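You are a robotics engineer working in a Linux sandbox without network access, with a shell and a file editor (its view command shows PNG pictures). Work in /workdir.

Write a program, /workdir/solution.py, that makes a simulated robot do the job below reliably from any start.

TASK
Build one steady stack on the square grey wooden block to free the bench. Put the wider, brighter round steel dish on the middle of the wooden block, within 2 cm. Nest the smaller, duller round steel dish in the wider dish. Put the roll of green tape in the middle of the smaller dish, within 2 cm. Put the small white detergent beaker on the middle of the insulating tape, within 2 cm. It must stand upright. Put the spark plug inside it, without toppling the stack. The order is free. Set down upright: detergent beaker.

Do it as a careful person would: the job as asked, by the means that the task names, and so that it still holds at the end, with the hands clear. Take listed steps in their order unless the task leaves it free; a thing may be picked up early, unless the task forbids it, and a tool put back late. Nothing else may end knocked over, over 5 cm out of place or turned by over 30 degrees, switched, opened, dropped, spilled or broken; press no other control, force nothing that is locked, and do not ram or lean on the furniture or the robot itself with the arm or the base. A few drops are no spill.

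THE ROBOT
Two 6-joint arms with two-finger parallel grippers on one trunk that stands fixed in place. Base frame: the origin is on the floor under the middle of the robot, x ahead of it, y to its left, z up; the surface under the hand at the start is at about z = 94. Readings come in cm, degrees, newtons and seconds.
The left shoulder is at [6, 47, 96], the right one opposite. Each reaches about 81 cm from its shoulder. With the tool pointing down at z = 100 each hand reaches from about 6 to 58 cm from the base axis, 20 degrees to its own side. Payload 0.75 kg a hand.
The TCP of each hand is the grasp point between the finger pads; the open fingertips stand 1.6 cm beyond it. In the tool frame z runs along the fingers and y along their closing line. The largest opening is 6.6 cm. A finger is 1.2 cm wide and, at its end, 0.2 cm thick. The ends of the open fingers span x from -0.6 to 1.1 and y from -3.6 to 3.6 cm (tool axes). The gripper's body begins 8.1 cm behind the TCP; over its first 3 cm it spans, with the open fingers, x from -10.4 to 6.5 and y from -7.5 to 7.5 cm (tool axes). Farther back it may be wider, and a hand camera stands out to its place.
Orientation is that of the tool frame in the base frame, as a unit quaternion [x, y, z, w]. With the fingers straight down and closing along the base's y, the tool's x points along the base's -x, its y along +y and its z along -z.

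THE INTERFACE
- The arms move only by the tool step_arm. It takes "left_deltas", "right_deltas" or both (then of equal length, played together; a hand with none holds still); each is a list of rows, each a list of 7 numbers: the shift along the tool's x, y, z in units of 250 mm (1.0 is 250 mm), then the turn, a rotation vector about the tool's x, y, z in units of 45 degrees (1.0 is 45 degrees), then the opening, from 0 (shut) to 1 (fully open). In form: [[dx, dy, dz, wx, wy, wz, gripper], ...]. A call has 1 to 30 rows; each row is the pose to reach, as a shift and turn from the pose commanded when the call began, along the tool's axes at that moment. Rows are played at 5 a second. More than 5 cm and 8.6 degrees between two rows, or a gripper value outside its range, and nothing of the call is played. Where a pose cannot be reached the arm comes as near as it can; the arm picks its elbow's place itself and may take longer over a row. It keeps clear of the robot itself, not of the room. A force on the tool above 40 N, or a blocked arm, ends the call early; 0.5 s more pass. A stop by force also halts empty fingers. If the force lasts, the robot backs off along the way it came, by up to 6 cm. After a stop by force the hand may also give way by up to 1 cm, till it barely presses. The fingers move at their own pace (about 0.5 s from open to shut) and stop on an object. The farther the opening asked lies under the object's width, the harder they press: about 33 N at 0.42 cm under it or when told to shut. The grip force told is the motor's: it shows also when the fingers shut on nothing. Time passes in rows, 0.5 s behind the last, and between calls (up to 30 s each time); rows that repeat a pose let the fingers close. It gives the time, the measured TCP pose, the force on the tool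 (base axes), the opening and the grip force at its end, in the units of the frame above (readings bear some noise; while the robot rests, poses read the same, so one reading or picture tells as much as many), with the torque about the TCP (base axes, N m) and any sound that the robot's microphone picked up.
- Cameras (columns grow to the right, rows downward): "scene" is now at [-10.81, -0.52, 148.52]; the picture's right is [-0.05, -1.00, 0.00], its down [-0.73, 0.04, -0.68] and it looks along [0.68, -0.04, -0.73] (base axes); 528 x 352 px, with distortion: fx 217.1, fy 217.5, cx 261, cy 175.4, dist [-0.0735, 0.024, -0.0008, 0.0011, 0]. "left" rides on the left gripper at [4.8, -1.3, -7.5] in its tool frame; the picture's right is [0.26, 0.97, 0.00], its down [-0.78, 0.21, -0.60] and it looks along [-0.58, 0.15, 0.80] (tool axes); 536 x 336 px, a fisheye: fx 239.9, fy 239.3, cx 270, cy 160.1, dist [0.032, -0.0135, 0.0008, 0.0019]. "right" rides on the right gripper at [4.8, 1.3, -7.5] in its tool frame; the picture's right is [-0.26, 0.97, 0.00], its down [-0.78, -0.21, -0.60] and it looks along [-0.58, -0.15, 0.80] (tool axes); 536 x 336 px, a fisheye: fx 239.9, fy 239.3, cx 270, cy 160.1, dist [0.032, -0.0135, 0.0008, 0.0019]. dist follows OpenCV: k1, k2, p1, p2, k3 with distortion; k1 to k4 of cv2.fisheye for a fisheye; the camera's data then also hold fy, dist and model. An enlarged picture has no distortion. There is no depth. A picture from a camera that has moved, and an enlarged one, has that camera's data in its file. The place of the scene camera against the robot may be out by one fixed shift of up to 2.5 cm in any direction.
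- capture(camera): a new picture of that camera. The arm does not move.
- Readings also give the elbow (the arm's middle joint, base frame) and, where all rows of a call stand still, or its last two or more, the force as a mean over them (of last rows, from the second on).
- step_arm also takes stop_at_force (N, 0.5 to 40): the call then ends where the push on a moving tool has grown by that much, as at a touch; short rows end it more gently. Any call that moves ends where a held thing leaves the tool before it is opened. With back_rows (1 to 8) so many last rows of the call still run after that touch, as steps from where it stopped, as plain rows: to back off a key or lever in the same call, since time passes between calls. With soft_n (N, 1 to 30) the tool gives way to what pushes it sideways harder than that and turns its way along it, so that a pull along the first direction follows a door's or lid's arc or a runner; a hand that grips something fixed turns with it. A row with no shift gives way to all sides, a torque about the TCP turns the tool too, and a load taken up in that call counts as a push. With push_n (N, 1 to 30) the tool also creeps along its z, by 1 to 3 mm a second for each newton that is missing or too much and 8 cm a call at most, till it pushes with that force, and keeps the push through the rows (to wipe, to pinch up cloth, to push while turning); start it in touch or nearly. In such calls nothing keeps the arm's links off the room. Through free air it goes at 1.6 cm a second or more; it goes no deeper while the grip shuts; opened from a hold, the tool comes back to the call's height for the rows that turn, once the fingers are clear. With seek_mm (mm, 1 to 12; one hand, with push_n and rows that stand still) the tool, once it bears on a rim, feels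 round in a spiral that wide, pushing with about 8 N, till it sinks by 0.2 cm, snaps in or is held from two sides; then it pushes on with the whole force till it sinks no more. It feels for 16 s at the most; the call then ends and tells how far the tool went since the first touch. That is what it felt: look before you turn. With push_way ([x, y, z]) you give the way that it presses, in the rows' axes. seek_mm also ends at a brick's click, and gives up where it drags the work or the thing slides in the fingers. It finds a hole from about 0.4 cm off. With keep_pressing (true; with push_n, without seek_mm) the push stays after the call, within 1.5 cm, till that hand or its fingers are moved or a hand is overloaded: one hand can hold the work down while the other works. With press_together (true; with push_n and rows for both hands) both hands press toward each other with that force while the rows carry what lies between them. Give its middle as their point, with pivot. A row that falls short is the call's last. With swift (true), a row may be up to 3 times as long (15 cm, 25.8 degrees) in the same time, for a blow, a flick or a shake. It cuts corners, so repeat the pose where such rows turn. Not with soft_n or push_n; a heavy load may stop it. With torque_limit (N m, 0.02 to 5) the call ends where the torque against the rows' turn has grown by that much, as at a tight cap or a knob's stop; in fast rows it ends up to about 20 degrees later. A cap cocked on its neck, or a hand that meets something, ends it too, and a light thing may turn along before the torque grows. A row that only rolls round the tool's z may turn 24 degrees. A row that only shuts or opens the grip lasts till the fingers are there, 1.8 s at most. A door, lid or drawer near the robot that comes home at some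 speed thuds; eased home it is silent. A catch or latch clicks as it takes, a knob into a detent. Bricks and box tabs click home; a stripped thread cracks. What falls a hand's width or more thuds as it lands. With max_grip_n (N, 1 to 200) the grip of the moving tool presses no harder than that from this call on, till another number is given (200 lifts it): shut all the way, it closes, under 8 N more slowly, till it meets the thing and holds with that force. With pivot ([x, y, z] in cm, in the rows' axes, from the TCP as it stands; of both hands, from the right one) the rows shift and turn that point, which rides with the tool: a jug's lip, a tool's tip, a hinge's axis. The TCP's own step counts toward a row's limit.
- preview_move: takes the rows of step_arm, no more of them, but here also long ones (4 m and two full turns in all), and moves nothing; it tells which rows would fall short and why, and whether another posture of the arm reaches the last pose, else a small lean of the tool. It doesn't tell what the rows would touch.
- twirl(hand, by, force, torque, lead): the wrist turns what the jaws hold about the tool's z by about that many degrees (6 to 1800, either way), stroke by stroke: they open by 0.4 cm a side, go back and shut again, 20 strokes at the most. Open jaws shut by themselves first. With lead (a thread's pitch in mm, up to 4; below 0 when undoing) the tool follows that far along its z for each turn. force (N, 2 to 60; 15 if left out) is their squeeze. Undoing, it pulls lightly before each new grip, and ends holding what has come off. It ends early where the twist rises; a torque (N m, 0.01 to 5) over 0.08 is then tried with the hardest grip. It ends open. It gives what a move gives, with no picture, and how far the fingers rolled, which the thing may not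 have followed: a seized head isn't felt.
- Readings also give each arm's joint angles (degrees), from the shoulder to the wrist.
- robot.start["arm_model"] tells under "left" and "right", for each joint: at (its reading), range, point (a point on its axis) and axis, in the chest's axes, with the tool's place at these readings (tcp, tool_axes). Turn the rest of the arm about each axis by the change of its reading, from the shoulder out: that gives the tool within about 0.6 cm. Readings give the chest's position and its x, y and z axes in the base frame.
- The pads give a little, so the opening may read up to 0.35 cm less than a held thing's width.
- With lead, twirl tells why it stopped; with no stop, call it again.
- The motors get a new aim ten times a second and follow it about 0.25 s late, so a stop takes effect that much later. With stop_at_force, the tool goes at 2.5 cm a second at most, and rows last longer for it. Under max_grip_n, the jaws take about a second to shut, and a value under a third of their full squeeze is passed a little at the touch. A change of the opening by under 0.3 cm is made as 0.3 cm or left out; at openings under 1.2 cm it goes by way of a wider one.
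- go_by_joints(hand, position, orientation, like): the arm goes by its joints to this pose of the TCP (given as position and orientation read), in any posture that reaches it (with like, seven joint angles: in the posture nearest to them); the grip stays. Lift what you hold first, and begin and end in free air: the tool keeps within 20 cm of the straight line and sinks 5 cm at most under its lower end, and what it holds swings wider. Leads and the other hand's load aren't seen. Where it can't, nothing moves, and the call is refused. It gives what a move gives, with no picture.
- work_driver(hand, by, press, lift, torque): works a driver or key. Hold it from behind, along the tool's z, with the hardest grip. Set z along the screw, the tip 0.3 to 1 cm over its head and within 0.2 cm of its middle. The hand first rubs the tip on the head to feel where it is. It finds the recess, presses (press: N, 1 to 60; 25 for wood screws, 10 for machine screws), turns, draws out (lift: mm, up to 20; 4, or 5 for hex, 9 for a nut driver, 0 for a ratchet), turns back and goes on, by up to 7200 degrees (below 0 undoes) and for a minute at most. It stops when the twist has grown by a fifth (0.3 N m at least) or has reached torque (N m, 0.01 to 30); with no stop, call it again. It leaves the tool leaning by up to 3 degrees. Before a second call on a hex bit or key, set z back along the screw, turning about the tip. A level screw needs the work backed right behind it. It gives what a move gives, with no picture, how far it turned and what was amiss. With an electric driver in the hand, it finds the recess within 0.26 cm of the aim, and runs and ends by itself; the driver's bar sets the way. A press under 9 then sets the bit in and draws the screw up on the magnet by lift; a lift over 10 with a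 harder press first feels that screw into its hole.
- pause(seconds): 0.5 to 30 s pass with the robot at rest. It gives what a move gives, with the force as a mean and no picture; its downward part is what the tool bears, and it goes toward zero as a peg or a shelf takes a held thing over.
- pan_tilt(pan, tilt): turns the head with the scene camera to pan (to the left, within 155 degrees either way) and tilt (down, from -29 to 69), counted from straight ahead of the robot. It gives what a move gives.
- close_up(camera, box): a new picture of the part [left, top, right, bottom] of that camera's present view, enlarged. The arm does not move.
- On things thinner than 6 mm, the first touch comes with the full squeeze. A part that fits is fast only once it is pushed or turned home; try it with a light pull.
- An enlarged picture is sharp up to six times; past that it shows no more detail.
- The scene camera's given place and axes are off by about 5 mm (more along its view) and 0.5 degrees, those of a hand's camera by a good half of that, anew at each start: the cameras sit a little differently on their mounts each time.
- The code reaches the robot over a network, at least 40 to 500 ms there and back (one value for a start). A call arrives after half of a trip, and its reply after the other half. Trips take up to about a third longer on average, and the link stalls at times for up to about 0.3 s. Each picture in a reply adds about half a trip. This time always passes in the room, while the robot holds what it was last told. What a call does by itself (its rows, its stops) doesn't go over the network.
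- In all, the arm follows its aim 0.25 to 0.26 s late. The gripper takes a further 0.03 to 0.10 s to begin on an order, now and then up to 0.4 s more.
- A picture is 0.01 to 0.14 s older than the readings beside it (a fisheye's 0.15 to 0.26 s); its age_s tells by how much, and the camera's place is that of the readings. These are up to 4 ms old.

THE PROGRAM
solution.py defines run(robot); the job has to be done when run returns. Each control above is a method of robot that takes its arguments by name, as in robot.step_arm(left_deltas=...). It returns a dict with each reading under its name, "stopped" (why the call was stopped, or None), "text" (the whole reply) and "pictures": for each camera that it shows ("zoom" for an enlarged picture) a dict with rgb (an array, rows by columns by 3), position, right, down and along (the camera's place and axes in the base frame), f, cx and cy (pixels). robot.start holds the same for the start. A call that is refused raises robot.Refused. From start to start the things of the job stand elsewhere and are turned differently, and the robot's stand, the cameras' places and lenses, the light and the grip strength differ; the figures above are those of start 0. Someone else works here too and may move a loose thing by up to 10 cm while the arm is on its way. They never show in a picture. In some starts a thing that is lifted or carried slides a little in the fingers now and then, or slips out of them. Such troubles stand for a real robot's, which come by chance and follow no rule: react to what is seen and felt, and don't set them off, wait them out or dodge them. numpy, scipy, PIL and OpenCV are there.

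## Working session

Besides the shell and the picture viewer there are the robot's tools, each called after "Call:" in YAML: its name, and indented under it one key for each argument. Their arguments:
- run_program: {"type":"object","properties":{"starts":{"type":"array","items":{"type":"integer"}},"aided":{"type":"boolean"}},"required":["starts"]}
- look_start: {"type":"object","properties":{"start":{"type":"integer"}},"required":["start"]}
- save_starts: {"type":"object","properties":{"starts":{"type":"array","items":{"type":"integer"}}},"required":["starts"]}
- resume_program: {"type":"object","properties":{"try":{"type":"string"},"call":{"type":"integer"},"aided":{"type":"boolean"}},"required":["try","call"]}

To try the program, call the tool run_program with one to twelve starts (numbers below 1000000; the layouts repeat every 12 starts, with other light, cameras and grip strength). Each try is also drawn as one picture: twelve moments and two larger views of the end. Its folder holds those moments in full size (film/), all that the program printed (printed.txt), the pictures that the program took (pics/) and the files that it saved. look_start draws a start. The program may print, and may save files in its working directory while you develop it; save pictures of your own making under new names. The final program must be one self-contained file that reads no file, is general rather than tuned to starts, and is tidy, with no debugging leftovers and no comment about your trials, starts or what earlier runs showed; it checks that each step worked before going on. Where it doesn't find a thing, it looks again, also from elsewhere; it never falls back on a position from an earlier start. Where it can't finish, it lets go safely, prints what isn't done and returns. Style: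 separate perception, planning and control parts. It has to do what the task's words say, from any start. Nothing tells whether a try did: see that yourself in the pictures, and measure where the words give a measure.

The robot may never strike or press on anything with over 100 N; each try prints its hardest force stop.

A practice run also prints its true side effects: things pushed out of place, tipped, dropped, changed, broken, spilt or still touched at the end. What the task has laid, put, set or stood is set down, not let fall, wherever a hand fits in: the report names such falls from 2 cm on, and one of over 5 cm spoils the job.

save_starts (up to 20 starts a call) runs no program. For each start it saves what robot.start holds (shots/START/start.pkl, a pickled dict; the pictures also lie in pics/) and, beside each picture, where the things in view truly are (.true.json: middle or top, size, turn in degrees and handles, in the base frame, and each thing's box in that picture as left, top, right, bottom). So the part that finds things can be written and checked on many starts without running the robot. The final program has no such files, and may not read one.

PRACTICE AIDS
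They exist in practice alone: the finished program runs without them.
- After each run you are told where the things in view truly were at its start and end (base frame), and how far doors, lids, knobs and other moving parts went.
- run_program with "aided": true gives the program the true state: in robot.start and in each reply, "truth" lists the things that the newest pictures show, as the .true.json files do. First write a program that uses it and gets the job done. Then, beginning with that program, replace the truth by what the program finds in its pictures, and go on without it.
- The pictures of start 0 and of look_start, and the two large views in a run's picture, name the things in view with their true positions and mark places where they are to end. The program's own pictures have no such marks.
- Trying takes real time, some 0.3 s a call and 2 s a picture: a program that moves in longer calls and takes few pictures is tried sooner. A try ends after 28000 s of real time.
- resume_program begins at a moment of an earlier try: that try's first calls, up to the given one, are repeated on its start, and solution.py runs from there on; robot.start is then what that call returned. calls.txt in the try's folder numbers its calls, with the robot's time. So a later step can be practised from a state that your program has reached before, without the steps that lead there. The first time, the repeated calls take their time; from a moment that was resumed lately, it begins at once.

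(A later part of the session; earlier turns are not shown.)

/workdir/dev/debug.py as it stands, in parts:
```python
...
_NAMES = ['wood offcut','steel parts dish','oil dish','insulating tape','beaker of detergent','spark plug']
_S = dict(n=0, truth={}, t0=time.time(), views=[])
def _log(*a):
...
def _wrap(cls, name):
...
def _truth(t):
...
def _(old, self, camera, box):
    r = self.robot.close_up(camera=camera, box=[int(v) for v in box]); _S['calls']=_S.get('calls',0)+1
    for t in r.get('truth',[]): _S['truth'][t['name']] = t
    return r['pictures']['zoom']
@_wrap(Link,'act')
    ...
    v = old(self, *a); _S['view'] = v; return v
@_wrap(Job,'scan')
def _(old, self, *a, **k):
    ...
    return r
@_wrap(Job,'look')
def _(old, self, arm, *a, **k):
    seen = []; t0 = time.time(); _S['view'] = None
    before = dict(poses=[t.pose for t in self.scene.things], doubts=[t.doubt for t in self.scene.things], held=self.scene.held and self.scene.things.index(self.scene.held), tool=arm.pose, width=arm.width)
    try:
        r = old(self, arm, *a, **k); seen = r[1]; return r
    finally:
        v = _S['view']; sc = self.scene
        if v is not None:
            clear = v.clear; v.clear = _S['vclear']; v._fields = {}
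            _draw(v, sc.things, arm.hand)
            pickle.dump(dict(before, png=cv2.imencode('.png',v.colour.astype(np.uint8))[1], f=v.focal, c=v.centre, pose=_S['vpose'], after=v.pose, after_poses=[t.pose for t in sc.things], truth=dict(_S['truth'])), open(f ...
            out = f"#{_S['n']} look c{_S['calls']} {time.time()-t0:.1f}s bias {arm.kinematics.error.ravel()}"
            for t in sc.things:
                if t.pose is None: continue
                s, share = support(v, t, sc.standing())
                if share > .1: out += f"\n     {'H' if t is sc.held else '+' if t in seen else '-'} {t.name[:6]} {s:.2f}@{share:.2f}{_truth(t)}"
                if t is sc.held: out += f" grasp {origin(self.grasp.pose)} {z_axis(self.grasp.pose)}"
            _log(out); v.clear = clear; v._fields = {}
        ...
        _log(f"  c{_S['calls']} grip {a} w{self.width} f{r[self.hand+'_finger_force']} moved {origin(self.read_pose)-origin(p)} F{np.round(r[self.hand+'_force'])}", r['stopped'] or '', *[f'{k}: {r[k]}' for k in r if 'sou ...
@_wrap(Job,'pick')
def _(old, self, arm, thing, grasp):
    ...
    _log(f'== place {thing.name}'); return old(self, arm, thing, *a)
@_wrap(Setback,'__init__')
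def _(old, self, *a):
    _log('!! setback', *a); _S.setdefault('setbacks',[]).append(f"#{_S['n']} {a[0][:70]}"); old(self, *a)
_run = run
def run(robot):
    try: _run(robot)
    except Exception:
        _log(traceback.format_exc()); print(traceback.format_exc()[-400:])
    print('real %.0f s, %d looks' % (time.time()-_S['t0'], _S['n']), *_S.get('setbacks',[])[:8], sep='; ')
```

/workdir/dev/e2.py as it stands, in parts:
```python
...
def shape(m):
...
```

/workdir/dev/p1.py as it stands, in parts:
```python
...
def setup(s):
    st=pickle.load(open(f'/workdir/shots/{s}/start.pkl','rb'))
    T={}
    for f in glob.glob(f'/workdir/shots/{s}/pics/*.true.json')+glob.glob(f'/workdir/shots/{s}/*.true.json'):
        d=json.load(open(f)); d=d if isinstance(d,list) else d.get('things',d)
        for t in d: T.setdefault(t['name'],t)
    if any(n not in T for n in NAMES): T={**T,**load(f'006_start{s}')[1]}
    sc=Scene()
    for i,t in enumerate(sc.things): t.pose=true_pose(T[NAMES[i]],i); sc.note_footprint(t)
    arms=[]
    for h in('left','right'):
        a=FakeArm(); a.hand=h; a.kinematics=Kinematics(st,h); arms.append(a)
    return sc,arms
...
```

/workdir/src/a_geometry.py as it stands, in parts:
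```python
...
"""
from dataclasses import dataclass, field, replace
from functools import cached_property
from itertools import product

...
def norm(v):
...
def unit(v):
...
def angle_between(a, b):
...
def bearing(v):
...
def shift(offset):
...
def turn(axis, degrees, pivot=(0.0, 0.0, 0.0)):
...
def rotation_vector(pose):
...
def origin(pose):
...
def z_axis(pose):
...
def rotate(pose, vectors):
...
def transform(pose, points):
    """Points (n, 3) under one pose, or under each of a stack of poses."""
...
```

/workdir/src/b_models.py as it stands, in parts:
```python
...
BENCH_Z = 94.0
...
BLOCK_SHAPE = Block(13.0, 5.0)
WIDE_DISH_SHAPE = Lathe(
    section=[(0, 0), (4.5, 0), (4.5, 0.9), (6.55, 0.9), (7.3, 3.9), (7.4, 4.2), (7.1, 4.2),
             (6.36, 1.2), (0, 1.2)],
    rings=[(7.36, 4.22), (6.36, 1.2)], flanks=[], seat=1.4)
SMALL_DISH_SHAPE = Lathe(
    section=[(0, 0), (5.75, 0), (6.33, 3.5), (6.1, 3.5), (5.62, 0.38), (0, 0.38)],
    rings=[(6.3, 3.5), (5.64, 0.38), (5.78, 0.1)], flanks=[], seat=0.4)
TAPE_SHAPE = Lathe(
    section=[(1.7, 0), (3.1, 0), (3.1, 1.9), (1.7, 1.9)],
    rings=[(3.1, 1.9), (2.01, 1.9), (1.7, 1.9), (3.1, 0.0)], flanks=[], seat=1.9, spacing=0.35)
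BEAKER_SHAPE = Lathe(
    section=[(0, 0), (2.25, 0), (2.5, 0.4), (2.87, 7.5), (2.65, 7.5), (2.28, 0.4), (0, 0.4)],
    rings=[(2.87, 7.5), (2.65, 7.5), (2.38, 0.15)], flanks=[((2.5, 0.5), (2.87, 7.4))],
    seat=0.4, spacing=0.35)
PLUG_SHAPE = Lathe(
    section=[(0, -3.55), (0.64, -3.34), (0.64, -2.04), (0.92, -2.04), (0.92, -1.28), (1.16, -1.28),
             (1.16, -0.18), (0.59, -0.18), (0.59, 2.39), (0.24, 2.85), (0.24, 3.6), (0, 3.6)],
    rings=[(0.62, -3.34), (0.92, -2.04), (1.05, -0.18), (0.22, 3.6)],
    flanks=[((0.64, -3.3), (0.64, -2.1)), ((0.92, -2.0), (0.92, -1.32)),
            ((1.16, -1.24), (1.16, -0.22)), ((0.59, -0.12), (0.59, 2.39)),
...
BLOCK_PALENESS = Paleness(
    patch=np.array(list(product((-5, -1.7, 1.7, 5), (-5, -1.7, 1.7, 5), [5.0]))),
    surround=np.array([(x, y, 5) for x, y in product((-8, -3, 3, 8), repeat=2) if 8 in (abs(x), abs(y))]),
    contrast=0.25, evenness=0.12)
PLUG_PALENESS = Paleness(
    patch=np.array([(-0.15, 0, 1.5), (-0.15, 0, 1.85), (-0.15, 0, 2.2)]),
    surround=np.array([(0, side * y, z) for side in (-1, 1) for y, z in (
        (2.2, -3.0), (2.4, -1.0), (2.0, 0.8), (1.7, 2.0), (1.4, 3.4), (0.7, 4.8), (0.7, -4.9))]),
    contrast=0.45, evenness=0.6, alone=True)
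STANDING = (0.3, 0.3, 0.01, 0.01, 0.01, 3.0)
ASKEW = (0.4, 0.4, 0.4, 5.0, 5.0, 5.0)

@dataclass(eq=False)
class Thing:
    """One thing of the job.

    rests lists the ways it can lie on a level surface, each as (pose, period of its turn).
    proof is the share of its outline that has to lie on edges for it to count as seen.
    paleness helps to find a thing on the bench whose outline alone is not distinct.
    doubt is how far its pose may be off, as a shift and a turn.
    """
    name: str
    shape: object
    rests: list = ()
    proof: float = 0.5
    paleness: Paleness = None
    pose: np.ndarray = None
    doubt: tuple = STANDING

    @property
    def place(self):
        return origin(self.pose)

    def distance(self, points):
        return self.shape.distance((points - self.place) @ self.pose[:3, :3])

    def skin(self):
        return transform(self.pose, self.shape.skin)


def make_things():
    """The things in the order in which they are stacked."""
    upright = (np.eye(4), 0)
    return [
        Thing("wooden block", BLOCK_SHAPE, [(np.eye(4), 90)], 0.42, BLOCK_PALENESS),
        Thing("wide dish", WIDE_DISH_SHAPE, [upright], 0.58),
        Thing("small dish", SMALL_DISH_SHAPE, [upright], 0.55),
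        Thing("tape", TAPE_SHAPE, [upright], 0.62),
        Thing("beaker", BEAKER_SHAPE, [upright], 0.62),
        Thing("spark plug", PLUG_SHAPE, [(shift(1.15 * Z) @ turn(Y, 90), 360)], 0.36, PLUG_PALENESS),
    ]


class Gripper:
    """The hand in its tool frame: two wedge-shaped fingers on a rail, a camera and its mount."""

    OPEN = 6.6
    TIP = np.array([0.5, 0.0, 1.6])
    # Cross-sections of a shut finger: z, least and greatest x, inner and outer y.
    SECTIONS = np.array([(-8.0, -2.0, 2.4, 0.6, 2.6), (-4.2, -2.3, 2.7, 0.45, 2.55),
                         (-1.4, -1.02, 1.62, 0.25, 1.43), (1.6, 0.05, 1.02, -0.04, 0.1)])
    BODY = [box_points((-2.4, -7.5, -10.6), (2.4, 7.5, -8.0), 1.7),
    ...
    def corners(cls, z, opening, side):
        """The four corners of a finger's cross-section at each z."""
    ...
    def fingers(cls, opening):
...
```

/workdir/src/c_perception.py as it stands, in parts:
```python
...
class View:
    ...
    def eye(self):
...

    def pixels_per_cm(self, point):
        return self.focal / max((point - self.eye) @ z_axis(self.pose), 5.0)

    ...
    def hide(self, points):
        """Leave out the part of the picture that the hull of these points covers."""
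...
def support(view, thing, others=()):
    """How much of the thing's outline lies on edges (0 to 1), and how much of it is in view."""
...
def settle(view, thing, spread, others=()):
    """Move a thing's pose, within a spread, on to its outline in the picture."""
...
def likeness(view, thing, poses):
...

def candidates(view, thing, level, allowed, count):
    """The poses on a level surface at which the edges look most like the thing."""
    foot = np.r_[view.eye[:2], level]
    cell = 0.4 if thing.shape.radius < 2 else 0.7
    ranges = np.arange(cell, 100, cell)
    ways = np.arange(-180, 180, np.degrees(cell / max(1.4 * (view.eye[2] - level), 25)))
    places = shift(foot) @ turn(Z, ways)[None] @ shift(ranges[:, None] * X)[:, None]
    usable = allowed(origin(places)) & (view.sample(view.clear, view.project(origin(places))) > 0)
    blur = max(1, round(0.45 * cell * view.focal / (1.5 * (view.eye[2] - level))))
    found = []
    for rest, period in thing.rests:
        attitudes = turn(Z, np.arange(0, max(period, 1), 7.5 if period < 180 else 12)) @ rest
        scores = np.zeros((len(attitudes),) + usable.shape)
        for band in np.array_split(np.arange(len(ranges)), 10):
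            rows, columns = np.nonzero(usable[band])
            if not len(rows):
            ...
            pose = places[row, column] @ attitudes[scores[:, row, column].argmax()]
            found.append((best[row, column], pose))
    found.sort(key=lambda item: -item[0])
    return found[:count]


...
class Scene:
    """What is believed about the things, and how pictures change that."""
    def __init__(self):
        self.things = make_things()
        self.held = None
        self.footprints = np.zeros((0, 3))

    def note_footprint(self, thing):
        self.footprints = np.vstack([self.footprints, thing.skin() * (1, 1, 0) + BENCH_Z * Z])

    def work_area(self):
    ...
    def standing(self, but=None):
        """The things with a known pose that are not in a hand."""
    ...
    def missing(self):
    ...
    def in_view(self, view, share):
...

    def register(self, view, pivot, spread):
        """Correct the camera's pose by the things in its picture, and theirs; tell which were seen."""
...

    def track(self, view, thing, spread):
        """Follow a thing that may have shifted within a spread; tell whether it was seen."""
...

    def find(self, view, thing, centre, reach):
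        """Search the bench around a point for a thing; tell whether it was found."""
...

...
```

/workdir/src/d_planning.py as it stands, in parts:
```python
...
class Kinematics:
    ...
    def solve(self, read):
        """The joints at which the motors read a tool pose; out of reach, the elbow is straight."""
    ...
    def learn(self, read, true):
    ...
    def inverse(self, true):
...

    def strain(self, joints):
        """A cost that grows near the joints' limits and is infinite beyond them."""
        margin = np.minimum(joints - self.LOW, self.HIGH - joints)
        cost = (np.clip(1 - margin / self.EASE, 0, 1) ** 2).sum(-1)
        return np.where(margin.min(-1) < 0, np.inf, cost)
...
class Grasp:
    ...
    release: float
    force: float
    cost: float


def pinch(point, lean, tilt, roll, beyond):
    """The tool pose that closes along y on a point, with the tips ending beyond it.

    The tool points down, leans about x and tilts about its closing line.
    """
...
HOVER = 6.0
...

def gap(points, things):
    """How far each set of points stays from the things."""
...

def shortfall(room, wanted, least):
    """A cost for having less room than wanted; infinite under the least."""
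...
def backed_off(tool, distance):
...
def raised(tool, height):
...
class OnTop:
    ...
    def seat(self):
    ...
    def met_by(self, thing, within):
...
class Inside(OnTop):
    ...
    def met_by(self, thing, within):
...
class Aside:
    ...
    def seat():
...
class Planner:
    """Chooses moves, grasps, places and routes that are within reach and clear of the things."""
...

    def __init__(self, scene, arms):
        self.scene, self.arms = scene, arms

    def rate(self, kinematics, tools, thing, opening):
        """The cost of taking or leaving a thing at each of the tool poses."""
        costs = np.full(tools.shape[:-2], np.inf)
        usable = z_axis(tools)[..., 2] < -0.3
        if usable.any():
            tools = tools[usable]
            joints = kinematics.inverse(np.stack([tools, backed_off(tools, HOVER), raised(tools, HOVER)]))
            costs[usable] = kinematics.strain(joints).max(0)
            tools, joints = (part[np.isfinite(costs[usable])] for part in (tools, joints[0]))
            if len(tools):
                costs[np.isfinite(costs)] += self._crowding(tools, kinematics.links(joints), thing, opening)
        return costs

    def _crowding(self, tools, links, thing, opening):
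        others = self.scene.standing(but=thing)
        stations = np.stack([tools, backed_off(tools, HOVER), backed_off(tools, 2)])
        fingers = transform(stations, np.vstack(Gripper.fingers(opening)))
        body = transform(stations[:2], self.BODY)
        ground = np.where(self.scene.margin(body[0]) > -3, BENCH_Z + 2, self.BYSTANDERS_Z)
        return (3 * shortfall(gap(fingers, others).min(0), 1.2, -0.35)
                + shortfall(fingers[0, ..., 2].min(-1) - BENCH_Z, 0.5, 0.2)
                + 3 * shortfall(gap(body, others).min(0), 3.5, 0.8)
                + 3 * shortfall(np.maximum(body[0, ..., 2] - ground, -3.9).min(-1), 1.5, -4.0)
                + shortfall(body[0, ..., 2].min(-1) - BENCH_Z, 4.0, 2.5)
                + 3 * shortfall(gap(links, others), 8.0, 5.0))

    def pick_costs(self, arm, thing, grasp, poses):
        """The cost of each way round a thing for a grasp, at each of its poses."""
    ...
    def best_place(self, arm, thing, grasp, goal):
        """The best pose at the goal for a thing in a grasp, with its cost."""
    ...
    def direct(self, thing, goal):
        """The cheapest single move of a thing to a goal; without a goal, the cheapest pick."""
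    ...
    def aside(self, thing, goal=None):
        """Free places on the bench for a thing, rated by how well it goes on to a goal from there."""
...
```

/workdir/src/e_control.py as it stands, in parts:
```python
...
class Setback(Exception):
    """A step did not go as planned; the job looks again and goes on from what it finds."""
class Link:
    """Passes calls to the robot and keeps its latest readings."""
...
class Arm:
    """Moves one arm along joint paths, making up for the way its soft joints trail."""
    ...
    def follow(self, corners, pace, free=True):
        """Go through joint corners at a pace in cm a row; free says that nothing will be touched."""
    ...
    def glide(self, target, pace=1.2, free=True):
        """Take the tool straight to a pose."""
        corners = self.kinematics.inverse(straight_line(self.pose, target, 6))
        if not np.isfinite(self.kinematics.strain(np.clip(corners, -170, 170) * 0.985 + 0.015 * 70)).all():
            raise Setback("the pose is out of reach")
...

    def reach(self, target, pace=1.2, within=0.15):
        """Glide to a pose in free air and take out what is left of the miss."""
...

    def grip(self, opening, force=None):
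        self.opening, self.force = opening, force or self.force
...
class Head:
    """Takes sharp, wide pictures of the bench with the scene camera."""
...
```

```bash
cd /workdir && python3 - <<'E'
p='src/d_planning.py'; s=open(p).read()
s=s.replace('''    def strain(self, joints):
        """A cost that grows near the joints' limits and is infinite beyond them."""
        margin = np.minimum(joints - self.LOW, self.HIGH - joints)
''','''    def eased(self, tool):
        """A tool pose in free air, leant outward about the TCP if the elbow would be nearly straight."""
        for _ in range(2):
            wrist = origin(tool) - self.lengths[2] * z_axis(tool) - self.shoulder
            excess = np.maximum(norm(wrist) - 0.96 * self.lengths[:2].sum(), 0)
            axis = np.cross(z_axis(tool), unit(wrist))
            lean = np.minimum(np.degrees(excess / self.lengths[2] / (norm(axis) + 0.01)), 12)
            tool = turn(unit(axis), lean, origin(tool)) @ tool
        return tool

    def strain(self, joints, slack=0.0):
        """A cost that grows near the joints' limits and is infinite beyond them."""
        margin = np.minimum(joints - self.LOW, self.HIGH - joints) + slack
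''')
a=s.index('        if usable.any():'); b=s.index('        fingers = transform(stations, np.vstack(Gripper.fingers(opening)))')
s=s[:a]+'''        if usable.any():
            tools = tools[usable]
            stations = np.stack([tools, kinematics.eased(backed_off(tools, HOVER)), backed_off(tools, 2),
                                 raised(tools, 2), kinematics.eased(raised(tools, HOVER))])
            joints = kinematics.inverse(stations)
            costs[usable] = kinematics.strain(joints).max(0)
            within = np.isfinite(costs[usable])
            if within.any():
                links = kinematics.links(joints[0, within])
                costs[np.isfinite(costs)] += self._crowding(stations[:3, within], links, thing, opening)
        return costs

    def _crowding(self, stations, links, thing, opening):
        """The cost of coming near other things, the bench, or whatever stands outside the work area."""
        others = self.scene.standing(but=thing)
'''+s[b:]
s=s.replace('''+ 3 * shortfall(np.maximum(body[0, ..., 2] - ground, -3.9).min(-1), 1.5, -4.0)
                + shortfall(body[0, ..., 2].min(-1) - BENCH_Z, 4.0, 2.5)
''','''+ 3 * shortfall((body[0, ..., 2] - ground).min(-1), 1.5, -4.0)
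''').replace("BENCH_Z + 2, self.BYSTANDERS_Z)\n","BENCH_Z + 5, self.BYSTANDERS_Z)\n").replace("1.5, -4.0)","1.5, -3.0)")
open(p,'w').write(s)
p='src/e_control.py'; s=open(p).read()
s=s.replace("self.kinematics.strain(np.clip(corners, -170, 170) * 0.985 + 0.015 * 70)","self.kinematics.strain(corners[1:], slack=3)")
open(p,'w').write(s)
E
cd dev; python3 p1.py 0 1 2 3 4 5 6 7 8 9 10 11 | grep -v beaker.*c0
```

```text
0 small  l  c2.5 (st0.2 pl2.2) tilt 23/23 camx 0.3 [-56, 30, 73, 21, 87, 93] [-64, 43, 40, -14, 79, -112] 0.2s 
0 tape r  c2.6 (st0.2 pl0.8) tilt 20/20 camx -0.3 [48, 53, 35, 1, 72, -2] [64, 32, 58, -20, 91, 94] 0.2s 
0 spark  l  c2.9 (st0.3 pl2.4) tilt 20/44 camx -0.7 [-54, 27, 80, 11, 56, 147] [-66, 42, 36, -3, 59, 4] 0.4s ([0.1, -0.3, 5.0], 26)
1 spark  l  c3.2 (st0.1 pl2.2) tilt 28/36 camx 0.6 [-27, 51, 41, 25, 100, -115] [-52, 5, 85, 30, 69, 123] 0.3s ([0.3, 0.0, 5.0], 26)
2 spark  r ASIDE c6.9 (st0.2 pl5.1) tilt 15/15 camx -0.3 [37, 47, 45, 14, 82, -68] [26, 2, 109, -16, 68, 92] 4.8s ([34.2, -38.1, 1.2], 90)
2 spark  r  c2.1 (st0.1 pl1.4) tilt 28/36 camx -0.6 [-3, 13, 101, 23, 83, 51] [62, 3, 86, -33, 75, 66] 0.3s ([0.3, 0.0, 4.7], 26)
3 spark  l  c3.0 (st0.3 pl2.1) tilt 22/44 camx -0.7 [-24, 53, 37, 22, 90, 64] [-58, 20, 69, 39, 69, -65] 0.3s ([0.3, 0.0, 5.0], 26)
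4 spark  l  c3.2 (st0.3 pl2.1) tilt 20/44 camx -0.7 [-9, 30, 75, -21, 72, -96] [-64, 17, 73, 41, 72, -71] 0.3s ([0.3, 0.0, 5.0], 26)
5 spark  l  c2.4 (st0.0 pl1.5) tilt 36/28 camx 0.5 [-15, 17, 98, 15, 30, -23] [-60, 17, 68, 24, 81, 119] 0.3s ([0.3, 0.0, 4.4], 26)
6 spark  l  c3.9 (st0.3 pl2.1) tilt 20/44 camx -0.7 [9, 56, 31, -15, 107, -48] [-56, -4, 96, 39, 65, -66] 0.3s ([0.3, 0.0, 5.0], 26)
7 spark  l  c3.3 (st0.3 pl2.1) tilt 22/44 camx -0.7 [30, 28, 78, 19, 86, 82] [46, -33, 116, -33, 67, 51] 0.3s ([0.3, 0.0, 5.0], 26)
8 spark  l  c2.2 (st0.1 pl1.4) tilt 28/36 camx -0.6 [-27, 46, 51, 20, 103, 47] [-59, 9, 79, 32, 73, -63] 0.3s ([0.3, 0.0, 4.7], 26)
9 spark  l  c3.2 (st0.3 pl2.1) tilt 22/44 camx -0.7 [-30, 10, 102, 8, 46, 134] [-70, 9, 82, 42, 75, -76] 0.3s ([0.3, 0.0, 5.0], 26)
10 spark  l  c4.6 (st0.3 pl2.1) tilt 22/44 camx -0.7 [-7, 56, 31, -21, 102, -41] [-47, -10, 102, 36, 61, -57] 0.2s ([0.3, 0.0, 5.0], 26)
11 tape l  c2.9 (st0.0 pl0.5) tilt 0/0 camx 0.0 [-34, 53, 34, 0, 93, 127] [-39, 22, 71, 0, 87, 121] 0.2s 
11 spark  l  c4.9 (st0.3 pl3.0) tilt 22/44 camx 0.7 [-19, 5, 108, -2, 45, -23] [-55, 8, 85, 39, 65, 115] 0.3s ([0.3, 0.0, 5.3], 26)
```

```bash
cd /workdir && python3 - <<'E'
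# ---------------- models
p='src/b_models.py'; s=open(p).read()
a=s.index('@dataclass(eq=False)\nclass Thing'); b=s.index('class Gripper')
s=s[:a]+'''@dataclass(eq=False)
class Thing:
    """One thing of the job.

    rests lists the ways it can lie on a level surface, the usual one first, each as
    (pose, period of its turn).
    proof is the share of its outline that has to lie on edges for it to count as seen.
    paleness helps to find a thing on the bench whose outline alone is not distinct.
    pose is None while it is not known; last_place then tells where it was lost.
    doubt is how far its pose may be off, as a shift and a turn.
    confirmed says that a hand's camera has seen it there.
    """
    name: str
    shape: object
    rests: list = ()
    proof: float = 0.5
    paleness: Paleness = None
    pose: np.ndarray = None
    last_place: np.ndarray = None
    doubt: tuple = STANDING
    confirmed: bool = False

    @property
    def place(self):
        return origin(self.pose)

    def distance(self, points):
        return self.shape.distance((points - self.place) @ self.pose[:3, :3])

    def skin(self):
        return transform(self.pose, self.shape.skin)

    def lose(self):
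        self.last_place, self.pose, self.confirmed = self.place, None, False


def resting(shape, *tilts):
    """The rests of a round shape that touches a surface with its axis at each of the tilts."""
    return [(shift(-rotate(turn(Y, tilt), shape.skin)[:, 2].min() * Z) @ turn(Y, tilt), 360 if tilt else 0)
            for tilt in tilts]


def make_things():
    """The things in the order in which they are stacked."""
    return [
        Thing("wooden block", BLOCK_SHAPE, [(np.eye(4), 90)], 0.42, BLOCK_PALENESS),
        Thing("wide dish", WIDE_DISH_SHAPE, resting(WIDE_DISH_SHAPE, 0, 12, 24, 36), 0.58),
        Thing("small dish", SMALL_DISH_SHAPE, resting(SMALL_DISH_SHAPE, 0, 12, 24, 36), 0.55),
        Thing("tape", TAPE_SHAPE, resting(TAPE_SHAPE, 0, 20, 40), 0.62),
        Thing("beaker", BEAKER_SHAPE, resting(BEAKER_SHAPE, 0, 87, 65), 0.62),
        Thing("spark plug", PLUG_SHAPE, resting(PLUG_SHAPE, 90), 0.45, PLUG_PALENESS),
    ]


'''+s[b:]
open(p,'w').write(s)

# ---------------- perception
p='src/c_perception.py'; s=open(p).read()
s=s.replace('''def candidates(view, thing, level, allowed, count):
    """The poses on a level surface at which the edges look most like the thing."""''','''def candidates(view, thing, rests, level, allowed, count):
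    """The poses on a level surface at which the edges look most like the thing."""''')
s=s.replace("for rest, period in thing.rests:","for rest, period in rests:")
s=s.replace('''            found.append((best[row, column], pose))
    found.sort(key=lambda item: -item[0])
    return found[:count]''','''            found.append((best[row, column], pose))
    return [pose for _, pose in sorted(found, key=lambda item: -item[0])[:count]]''')
a=s.index('    def find(self, view, thing, centre, reach):')
s=s[:a]+'''    def _best_match(self, view, thing, rests, spread, level, centre, reach):
        """The score and the pose of what looks most like a thing on one level surface."""
        others = self.standing(but=thing)
        room = 0.5 * min(thing.shape.radius, 3)

        def allowed(places):
            free = norm((places - centre)[..., :2]) < reach
            for other in others:
                free &= other.distance(places + (room + 0.3) * Z) > room
            for name, place in self.phantoms:
                free &= (name != thing.name) | (norm((places - place)[..., :2]) > 2)
            return free

        best = 0.0, None
        for pose in candidates(view, thing, rests, level, allowed, 16 if thing.paleness else 5):
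            trial = replace(thing, pose=pose)
            settle(view, trial, spread, others)
            score, share = support(view, trial, others)
            score *= likeness(view, thing, trial.pose) ** 0.5 * min(1, share / 0.55)
            if score > best[0] and gap(trial.skin(), others) > -0.8:
                best = score, trial.pose
        return best

    def find(self, view, thing, centre, reach, anyhow=False):
        """Search the bench around a point for a thing; tell whether it was found.

        With anyhow it may also lie on the things that come before it, askew, or on its side.
        """
        surfaces, attitudes = [(BENCH_Z, centre, reach)], [(thing.rests[:1], (0.4, 0.4, 0.01, 0.01, 0.01, 6))]
        if anyhow:
            surfaces += [(base.place[2] + base.shape.seat, base.place, base.shape.radius)
                         for base in self.things[:self.things.index(thing)] if base.pose is not None]
            attitudes.append((thing.rests[1:], (0.5, 0.5, 0.6, 6, 6, 6)))
        for rests, spread in attitudes:
            score, pose = max((self._best_match(view, thing, rests, spread, *surface) for surface in surfaces),
                              key=lambda match: match[0])
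            if score > thing.proof:
                thing.pose, thing.doubt = pose, STANDING if rests is attitudes[0][0] else ASKEW
                return True
        return False


'''
s=s.replace("        self.held = None\n        self.footprints","        self.held = None\n        self.phantoms = []\n        self.footprints")
open(p,'w').write(s)

# ---------------- planning: gap moves to the models
p='src/d_planning.py'; s=open(p).read()
a=s.index('def gap(points, things):'); b=s.index('def shortfall')
gap=s[a:b]; s=s[:a]+s[b:]
s=s.replace('''    def __init__(self, scene, arms):
        self.scene, self.arms = scene, arms
''','''    def __init__(self, scene, arms, ignored=()):
        self.scene, self.arms, self.ignored = scene, arms, ignored
''').replace('''stands outside the work area."""
        others = self.scene.standing(but=thing)''','''stands outside the work area."""
        others = [other for other in self.scene.standing(but=thing) if other not in self.ignored]''')
open(p,'w').write(s)
p='src/b_models.py'; s=open(p).read()
s=s.replace('def resting(shape',gap+'def resting(shape')
open(p,'w').write(s)
E
cat > src/f_task.py <<'E'
# ============================================================================
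# Task
# ============================================================================

class Impasse(Exception):
    """The job cannot be taken any further."""


class Body:
    """Moves the arms about the bench and keeps the scene up to date with what the cameras show."""

    def __init__(self, robot):
        link = Link(robot)
        self.arms = [Arm(link, hand) for hand in ("left", "right")]
        self.head = Head(link)
        self.scene = Scene()
        self.planner = Planner(self.scene, self.arms)
        self.block = self.scene.things[0]
        self.move = None

    def load(self, arm):
        return self.scene.held if self.move is not None and self.move.arm is arm else None

    def travel(self, arm, joints):
        """Take an arm to a posture, over everything that is in the way, with the other one parked."""
        if joints is not arm.PARKED:
            self.park(other for other in self.arms if other is not arm)
        held = self.load(arm)
        skin = None if held is None else transform(inverse(self.move.grasp.pose), held.shape.skin)
        route = self.planner.route(arm.kinematics, arm.joints, joints, max(arm.opening, arm.width), skin)
        arm.follow(route, 3.6 if held is None else 2.4)

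    def park(self, arms):
        for arm in arms:
            if np.abs(arm.joints - arm.PARKED)[:3].max() > 12:
                self.travel(arm, arm.PARKED)

    def look(self, arm):
        """Take a hand picture; update the load, the arm's error and the things. Gives those seen."""
        view, held = arm.view(), self.load(arm)
        if held is not None:
            self._check_load(arm, view, held)
        first = not any(other.sighted for other in self.arms)
        off = (0.3, 0.3, 1.5) if arm.sighted else (1.5, 0.6, 3.5) if first else (0.6, 0.6, 3.5)
        expected = view.pose
        seen = self.scene.register(view, origin(arm.pose), np.repeat(off, (2, 1, 3)))
        if len(seen) >= (1 if arm.sighted else 2):
            true = view.pose @ inverse(expected) @ arm.pose
            if first:
                rebase = shift((origin(arm.pose) - origin(true)) * (1, 1, 0))
                for body in self.scene.standing() + [view]:
                    body.pose = rebase @ body.pose
                self.head.correction, true = rebase @ self.head.correction, rebase @ true
            arm.kinematics.learn(arm.read_pose, true)
            arm.sighted = True
        for thing in seen:
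            self.scene.confirm(thing)
        if held is not None:
            held.pose = arm.pose @ inverse(self.move.grasp.pose)
        return view, seen

    def _check_load(self, arm, view, held):
        """Measure how the load sits in the fingers, and leave it out of the picture."""
        held.pose = arm.pose @ inverse(self.move.grasp.pose)
        if not any(self.scene.track(view, held, np.repeat(off, 3)) for off in ((0.3, 4), (0.5, 9), (0.9, 16))):
            raise Setback(f"the {held.name} is not seen in the hand")
        self.move.grasp = replace(self.move.grasp, pose=inverse(held.pose) @ arm.pose)
        view.hide(held.skin())

    def watch(self, arm, thing):
        """See a thing from where the hand is, and follow whatever has been moved near it."""
        view, seen = self.look(arm)
        moved = False
        for other in self.scene.in_view(view, 0.15):
            if other not in seen and (other is thing or self.scene.is_loose(other) and self.scene.in_plain_view(view, other)):
                before = other.place
                if self.scene.find(view, other, before, 13, anyhow=other is thing):
                    moved |= norm(other.place - before) > 1
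                elif other is thing:
                    thing.lose()
                    moved = True
        if moved:
            raise Setback(f"something has moved at the {thing.name}")
        return thing in seen

    def survey(self, arm, point, anyhow):
        """Look at the bench around a point from high above, and search it for the missing things."""
        way = (point - arm.kinematics.shoulder) * (1, 1, 0)
        distance = np.clip(norm(way) - 8, 24, 44)
        tool = (shift(arm.kinematics.shoulder) @ turn(Z, np.clip(bearing(way), -80, 80))
                @ shift((distance, 0, 19)) @ turn(Y, 180 - (distance - 24) * 0.9))
        if self.load(arm) is None:
            arm.opening = Gripper.OPEN
        self.travel(arm, arm.kinematics.solve(tool))
        view, seen = self.look(arm)
        if arm.sighted:
            for thing in self.scene.standing():
                if thing not in seen and self.scene.is_loose(thing) and self.scene.in_plain_view(view, thing):
                    self.scene.refute(thing)
        for thing in self.scene.missing():
            if self.scene.find(view, thing, point, 40, anyhow) and arm.sighted:
                self.scene.confirm(thing)

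    def scan(self, pan, anyhow):
        """Search a head picture for the missing things."""
        self.park(self.arms)
        view = self.head.view(pan, self.arms)
        for _ in range(2):
            for thing in self.scene.missing():
                around = (view.aim(), 55) if self.block.pose is None else (self.block.place, 48)
                self.scene.find(view, thing, *around, anyhow)
            expected = view.pose
            self.scene.register(view, view.eye, (0.05, 0.05, 1.0, 0.4, 0.4, 0.05))
            self.head.correction = view.pose @ inverse(expected) @ self.head.correction

    def nearest_arm(self, point):
        if self.scene.held is not None:
            return self.move.arm
        return min(self.arms, key=lambda arm: norm(point - arm.kinematics.shoulder))

    def locate(self, wanted, thorough):
        """Look from one place after another until a hand has seen the wanted things."""
        def lacking():
            return [thing for thing in wanted if not thing.confirmed and thing is not self.scene.held]

        def inspect(point, anyhow):
            self.survey(self.nearest_arm(point), point, anyhow)

        for angle in (0, 35, -35) if thorough else (0,):
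            for thing in lacking():
                if thing.pose is None and thing.last_place is not None:
                    point = thing.last_place + 8 * np.sign(angle) * Y
                    inspect(point, True)
            if any(thing.pose is None for thing in lacking()):
                self.scan(angle, thorough)
            if self.scene.standing():
                centre = np.mean([thing.place for thing in self.scene.standing()], axis=0)
                for side in (0, 30, -30):
                    if any(thing.pose is None for thing in lacking()) or not any(a.sighted for a in self.arms):
                        shoulder = self.nearest_arm(centre).kinematics.shoulder
                        inspect(transform(turn(Z, side + angle / 2, shoulder), centre[None])[0], thorough)
            for thing in wanted:
                if thing in lacking() and thing.pose is not None:
                    inspect(thing.place, thorough)
        return not lacking()


class Handler(Body):
    """Picks things up and sets them down, checking each step with the hand's camera."""

    def pick(self, move):
        arm, thing, grasp = move.arm, move.thing, move.grasp
        self.move, arm.opening = move, grasp.opening
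        self.travel(arm, arm.kinematics.inverse(arm.kinematics.eased(backed_off(thing.pose @ grasp.pose, HOVER))))
        for distance in (3.0, 2.5):
            if not self.watch(arm, thing):
                raise Setback(f"the {thing.name} is not seen from the hand")
            arm.reach(backed_off(thing.pose @ grasp.pose, distance), within=0.25)
        arm.glide(thing.pose @ grasp.pose, 0.7, free=False)
        arm.grip(0.0, grasp.force)
        if not grasp.fits(arm.width):
            raise Setback(f"the fingers did not close on the {thing.name}")
        self.scene.held, move.grasp = thing, replace(grasp, pose=inverse(thing.pose) @ arm.pose)
        arm.glide(arm.kinematics.eased(raised(arm.pose, 4.0)))
        self.look(arm)

    def place(self):
        move = self.move
        arm, thing, goal = move.arm, move.thing, move.goal
        cost, pose = self.planner.best_place(arm, thing, move.grasp, goal)
        if not np.isfinite(cost):
            move.goal = None
            raise Setback(f"the {thing.name} cannot be set down as it is held")
        offset = shift(-goal.seat()) @ pose

        def tool(height):
            return raised(shift(goal.seat()) @ offset @ move.grasp.pose, height)

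        def check():
            self.look(arm) if goal.base is None else self.watch(arm, goal.base)
            if not np.isfinite(self.planner.rate(arm.kinematics, tool(0)[None], thing, move.grasp.release, 0.3)[0]):
                raise Setback(f"the {thing.name} has shifted in the hand")

        self.travel(arm, arm.kinematics.inverse(arm.kinematics.eased(tool(HOVER + 2))))
        check()
        for height in (3.5, 1.5, 1.5, 1.5):
            arm.reach(tool(height), within=0.2)
            check()
            if height < 2 and arm.is_at(tool(height), 0.35):
                break
        arm.glide(tool(-0.15), 0.5, free=False)
        self.let_go(shift(goal.seat()) @ offset)

    def let_go(self, pose):
        arm, thing = self.move.arm, self.move.thing
        arm.grip(self.move.grasp.release)
        self.scene.held, thing.pose, thing.doubt, thing.confirmed = None, pose, ASKEW, False
        self.withdraw()
        self.look(arm)

    def withdraw(self):
        """Take the hand up and away from what it was about to take or to leave."""
        arm = self.move.arm
        if self.scene.held is None and arm.opening < self.move.grasp.release:
            arm.grip(self.move.grasp.opening)
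        way = backed_off if self.scene.held is None else raised
        arm.glide(arm.kinematics.eased(way(arm.pose, HOVER)))

    def regain(self):
        """After a setback, find out whether the load is still in the hand, and get clear."""
        if self.move is None:
            return
        arm, held = self.move.arm, self.scene.held
        if held is not None:
            arm.grip(0.0)
            held.pose = arm.pose @ inverse(self.move.grasp.pose)
            if not self.move.grasp.fits(arm.width):
                self.scene.held = None
                held.lose()
        self.withdraw()
        if self.scene.held is None:
            self.move = None


class Job(Handler):
    """Builds the stack from the bottom up, and repairs it where it is not as it should be."""

    STEPS = 28
    FRESH, SETTLED = 1.1, 1.7

    def __init__(self, robot):
        super().__init__(robot)
        self.pieces = self.scene.things[1:]
        self.goals = {thing: (Inside if thing.shape is PLUG_SHAPE else OnTop)(base)
                      for base, thing in zip(self.scene.things, self.pieces)}
        self.hemmed_in = None

    def stacked(self):
        """The things that are in their places, from the bottom up."""
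        def met(thing, within):
            goal = self.goals[thing]
            return thing in self.scene.standing() and goal.base.pose is not None and goal.met_by(thing, within)

        done = list(takewhile(lambda thing: met(thing, self.SETTLED), self.pieces))
        return done if not done or met(done[-1], self.FRESH) else done[:-1]

    def next_move(self, stacked):
        """Clear the stack of what lies in it out of turn, or else add the next thing to it."""
        strays = [thing for thing in self.pieces[len(stacked) + 1:] if thing.pose is not None
                  and (thing is self.hemmed_in or not self.scene.is_loose(thing))]
        thing = max(strays, key=lambda stray: stray.place[2], default=self.pieces[len(stacked)])
        move = (self.planner.direct(thing, self.planner.aside(thing)) if strays
                else self.planner.move(thing, self.goals[thing]))
        if not np.isfinite(move.cost) and stacked and np.isfinite(
                Planner(self.scene, self.arms, ignored=stacked).direct(thing, None).cost):
            self.hemmed_in = thing
            move = self.planner.direct(stacked[-1], self.planner.aside(stacked[-1]))
        if not np.isfinite(move.cost):
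            raise Impasse(f"no hand can take the {thing.name} to its place")
        return move

    def advance(self):
        """Make one move; tell whether there is more to do."""
        if self.scene.held is None:
            if not self.scene.standing():
                self.locate(self.scene.things, thorough=False)
            if not self.locate(self.scene.things[:len(self.stacked()) + 2], thorough=True):
                raise Impasse("a thing is nowhere to be seen")
            stacked = self.stacked()
            if len(stacked) == len(self.pieces):
                return False
            if not self.pieces[len(stacked)].confirmed:
                return True
            move = self.next_move(stacked)
            if not move.arm.sighted:
                self.survey(move.arm, (move.thing.place + self.block.place) / 2, False)
                return True
            self.pick(move)
        elif self.move.goal is None or self.move.goal.base is not None and not self.locate([self.move.goal.base], True):
            self.move.goal = self.planner.aside(self.scene.held)
        self.place()
        if self.move.thing is self.hemmed_in:
            self.hemmed_in = None
        if isinstance(self.move.goal, Inside):
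            self.peer_into(self.move.arm, self.move.goal.base)
            self.move.thing.confirmed = True
        self.move = None
        return True

    def peer_into(self, arm, cup):
        way = bearing(cup.place - arm.kinematics.shoulder)
        tool = arm.kinematics.eased(shift(cup.place + 13 * Z) @ turn(Z, way) @ turn(Y, 170))
        tool = shift((cup.place - transform(tool, np.array([[4.8, 0, -7.5]]))[0]) * (1, 1, 0)) @ tool
        arm.opening = Gripper.OPEN
        self.travel(arm, arm.kinematics.inverse(arm.kinematics.eased(tool)))
        self.look(arm)

    def run(self):
        shaken = False
        for _ in range(self.STEPS):
            try:
                if shaken:
                    shaken = False
                    self.regain()
                if not self.advance():
                    break
            except Setback as setback:
                print(f"Looking again: {setback}.")
                shaken = True
            except Impasse as impasse:
                print(f"Stopping: {impasse}.")
                break
        self.park(self.arms)
        undone = [thing.name for thing in self.pieces if thing not in self.stacked()]
        print("Not in place: " + ", ".join(undone) + "." if undone else "The stack is complete.")


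def run(robot):
    Job(robot).run()
E
python3 - <<'E'
p='/workdir/src/c_perception.py'; s=open(p).read()
s=s.replace('''    def note_footprint(self, thing):
        self.footprints = np.vstack([self.footprints, thing.skin() * (1, 1, 0) + BENCH_Z * Z])
''','''    def confirm(self, thing):
        """Note that a hand's camera has seen a thing."""
        if not thing.confirmed:
            self.footprints = np.vstack([self.footprints, thing.skin() * (1, 1, 0) + BENCH_Z * Z])
        thing.confirmed = True
        if angle_between(z_axis(thing.pose), z_axis(thing.rests[0][0])) < 5:
            thing.doubt = STANDING

    def refute(self, thing):
        """Note that a thing is not where it was believed to be."""
        if not thing.confirmed:
            self.phantoms.append((thing.name, thing.place))
        thing.lose()

    def is_loose(self, thing):
        """Whether a thing lies on the bench with nothing on top of it."""
        return thing.skin()[:, 2].min() < BENCH_Z + 1.5 and not any(
            norm((other.place - thing.place)[:2]) < thing.shape.radius and other.place[2] > thing.place[2] + 1.5
            for other in self.standing(but=thing))
''')
s=s.replace('''    def register(self, view''','''    def in_plain_view(self, view, thing):
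        return norm(thing.place - view.eye) < 42 and support(view, thing, self.standing())[1] > 0.6

    def register(self, view''')
s=s.replace('''    def pixels_per_cm(self''','''    def aim(self):
        """The point of the bench that the camera looks at."""
        return self.eye + z_axis(self.pose) * (BENCH_Z - self.eye[2]) / z_axis(self.pose)[2]

    def pixels_per_cm(self''')
open(p,'w').write(s)
p='/workdir/src/a_geometry.py'; s=open(p).read()
s=s.replace("import product","import product, takewhile").replace("dataclass, field, replace","dataclass, replace")
open(p,'w').write(s)
p='/workdir/src/d_planning.py'; s=open(p).read()
s=s.replace('''    force: float
    cost: float

''','''    force: float
    cost: float

    def fits(self, width):
        """Whether the opening of the shut fingers says that they hold the thing."""
        return max(self.width - 0.9, 0.12) < width < self.width + 1.3

''',1)
s=s.replace('''    def rate(self, kinematics, tools, thing, opening):
        """The cost of taking or leaving a thing at each of the tool poses."""''','''    def rate(self, kinematics, tools, thing, opening, slack=0.0):
        """The cost of taking or leaving a thing at each of the tool poses; slack widens the limits."""''')
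s=s.replace("costs[usable] = kinematics.strain(joints).max(0)","costs[usable] = kinematics.strain(joints, 10 * slack).max(0)")
s=s.replace("links, thing, opening)\n        return costs","links, thing, opening, slack)\n        return costs")
s=s.replace("def _crowding(self, stations, links, thing, opening):","def _crowding(self, stations, links, thing, opening, slack):")
a=s.index("        return (3 * shortfall(gap(fingers"); b=s.index("    def pick_costs")
s=s[:a]+'''        return (3 * shortfall(gap(fingers, others).min(0) + slack, 1.2, -0.35)
                + shortfall(fingers[0, ..., 2].min(-1) - BENCH_Z + slack, 0.5, 0.2)
                + 3 * shortfall(gap(body, others).min(0) + slack, 3.5, 0.8)
                + 3 * shortfall((body[0, ..., 2] - ground).min(-1) + slack, 1.5, -3.0)
                + 3 * shortfall(gap(links, others) + slack, 8.0, 5.0))

'''+s[b:]
open(p,'w').write(s)
p='/workdir/src/e_control.py'; s=open(p).read()
a=s.index("    def reach(self"); b=s.index("    def grip(self")
s=s[:a]+'''    def is_at(self, target, within):
        return (norm(origin(target) - origin(self.pose)) < within
                and norm(rotation_vector(target @ inverse(self.pose))) < 10 * within)

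    def reach(self, target, within):
        """Glide to a pose in free air and take out what is left of the miss."""
        for _ in range(3):
            if not self.is_at(target, within):
                self.glide(target)

'''+s[b:]
open(p,'w').write(s)

p='/workdir/dev/debug.py'; s=open(p).read()
s=s.replace("@_wrap(Job,'scan')","@_wrap(Body,'scan')").replace("@_wrap(Job,'look')","@_wrap(Body,'look')")
s=s.replace("held=self.scene.held and self.scene.things.index(self.scene.held)","held=self.scene.held and self.scene.things.index(self.scene.held), grasp=self.move and self.move.grasp.pose, sighted=arm.sighted")
s=s.replace('''f" grasp {origin(self.grasp.pose)} {z_axis(self.grasp.pose)}"''','''f" grasp {origin(self.move.grasp.pose)} {z_axis(self.move.grasp.pose)}"''')
a=s.index("@_wrap(Job,'pick')"); b=s.index("@_wrap(Setback")
s=s[:a]+'''@_wrap(Handler,'pick')
def _(old, self, m):
    _log(f'== pick {m.thing.name} {m.arm.hand} {type(m.goal).__name__} cost {m.cost:.1f} q {np.round(m.arm.kinematics.inverse(m.thing.pose@m.grasp.pose))} grasp {origin(m.grasp.pose)} {z_axis(m.grasp.pose)}'); return old(self, m)
@_wrap(Handler,'place')
def _(old, self):
    _log(f'== place {self.move.thing.name} {type(self.move.goal).__name__}'); return old(self)
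@_wrap(Scene,'_best_match')
def _(old, self, view, thing, rests, spread, level, centre, reach):
    t0=time.time(); r = old(self, view, thing, rests, spread, level, centre, reach)
    if r[1] is not None: _log(f'   ? {thing.name} rests{len(rests)} z{level:.0f} score {r[0]:.2f} at {origin(r[1])}{_truth(replace(thing,pose=r[1]))} {time.time()-t0:.1f}s')
    return r
@_wrap(Thing,'lose')
def _(old, self):
    _log('!! lost', self.name); _S.setdefault('setbacks',[]).append(f"#{_S['n']} lost {self.name}"); old(self)
def _note(r):
    for t in r.get('truth',[]):
        o = _S['truth'].get(t['name']); job = _S.get('job')
        mine = job and job.move and _NAMES[job.scene.things.index(job.move.thing)]==t['name'] and (job.scene.held is not None or not job.move.thing.confirmed)
        if o and not mine and norm(np.array(o['centre'])-t['centre'])>0.7:
            m = f"MOVED {t['name']} {o['centre']}->{t['centre']} tilt {t.get('tilt',0)}"; _log('!!', m); _S.setdefault('setbacks',[]).append(f"#{_S['n']} {t['name'][:9]} moved {norm(np.array(o['centre'])-t['centre']):.1f}")
        _S['truth'][t['name']] = t
@_wrap(Job,'run')
def _(old, self):
    _S['job'] = self; return old(self)
'''+s[b:]
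s=s.replace("    for t in r.get('truth',[]): _S['truth'][t['name']] = t\n    return r['pictures']","    _note(r)\n    return r['pictures']")
s=s.replace("_run = run\n","_run = run\n_print = print\ndef print(*a, **k):\n    if 'file' in k or not str(a[0]).startswith('Looking again'): _print(*a, **k)\n")
open(p,'w').write(s)
E
sed -i 's/sc.note_footprint(t)/sc.confirm(t)/' dev/p1.py; ./build.sh debug; cd dev; python3 p1.py 9
```

```text
1714 solution.py
9 beaker l  c0.0 (st0.0 pl0.0) tilt 30/30 camx -0.5 [-32, 40, 53, -29, 79, 77] [-44, 5, 84, -19, 66, 40] 0.1s 
9 spark  l  c3.2 (st0.3 pl2.1) tilt 22/44 camx -0.7 [-30, 10, 102, 8, 46, 134] [-70, 9, 82, 42, 75, -76] 0.4s ([0.3, 0.0, 5.0], 26)
```

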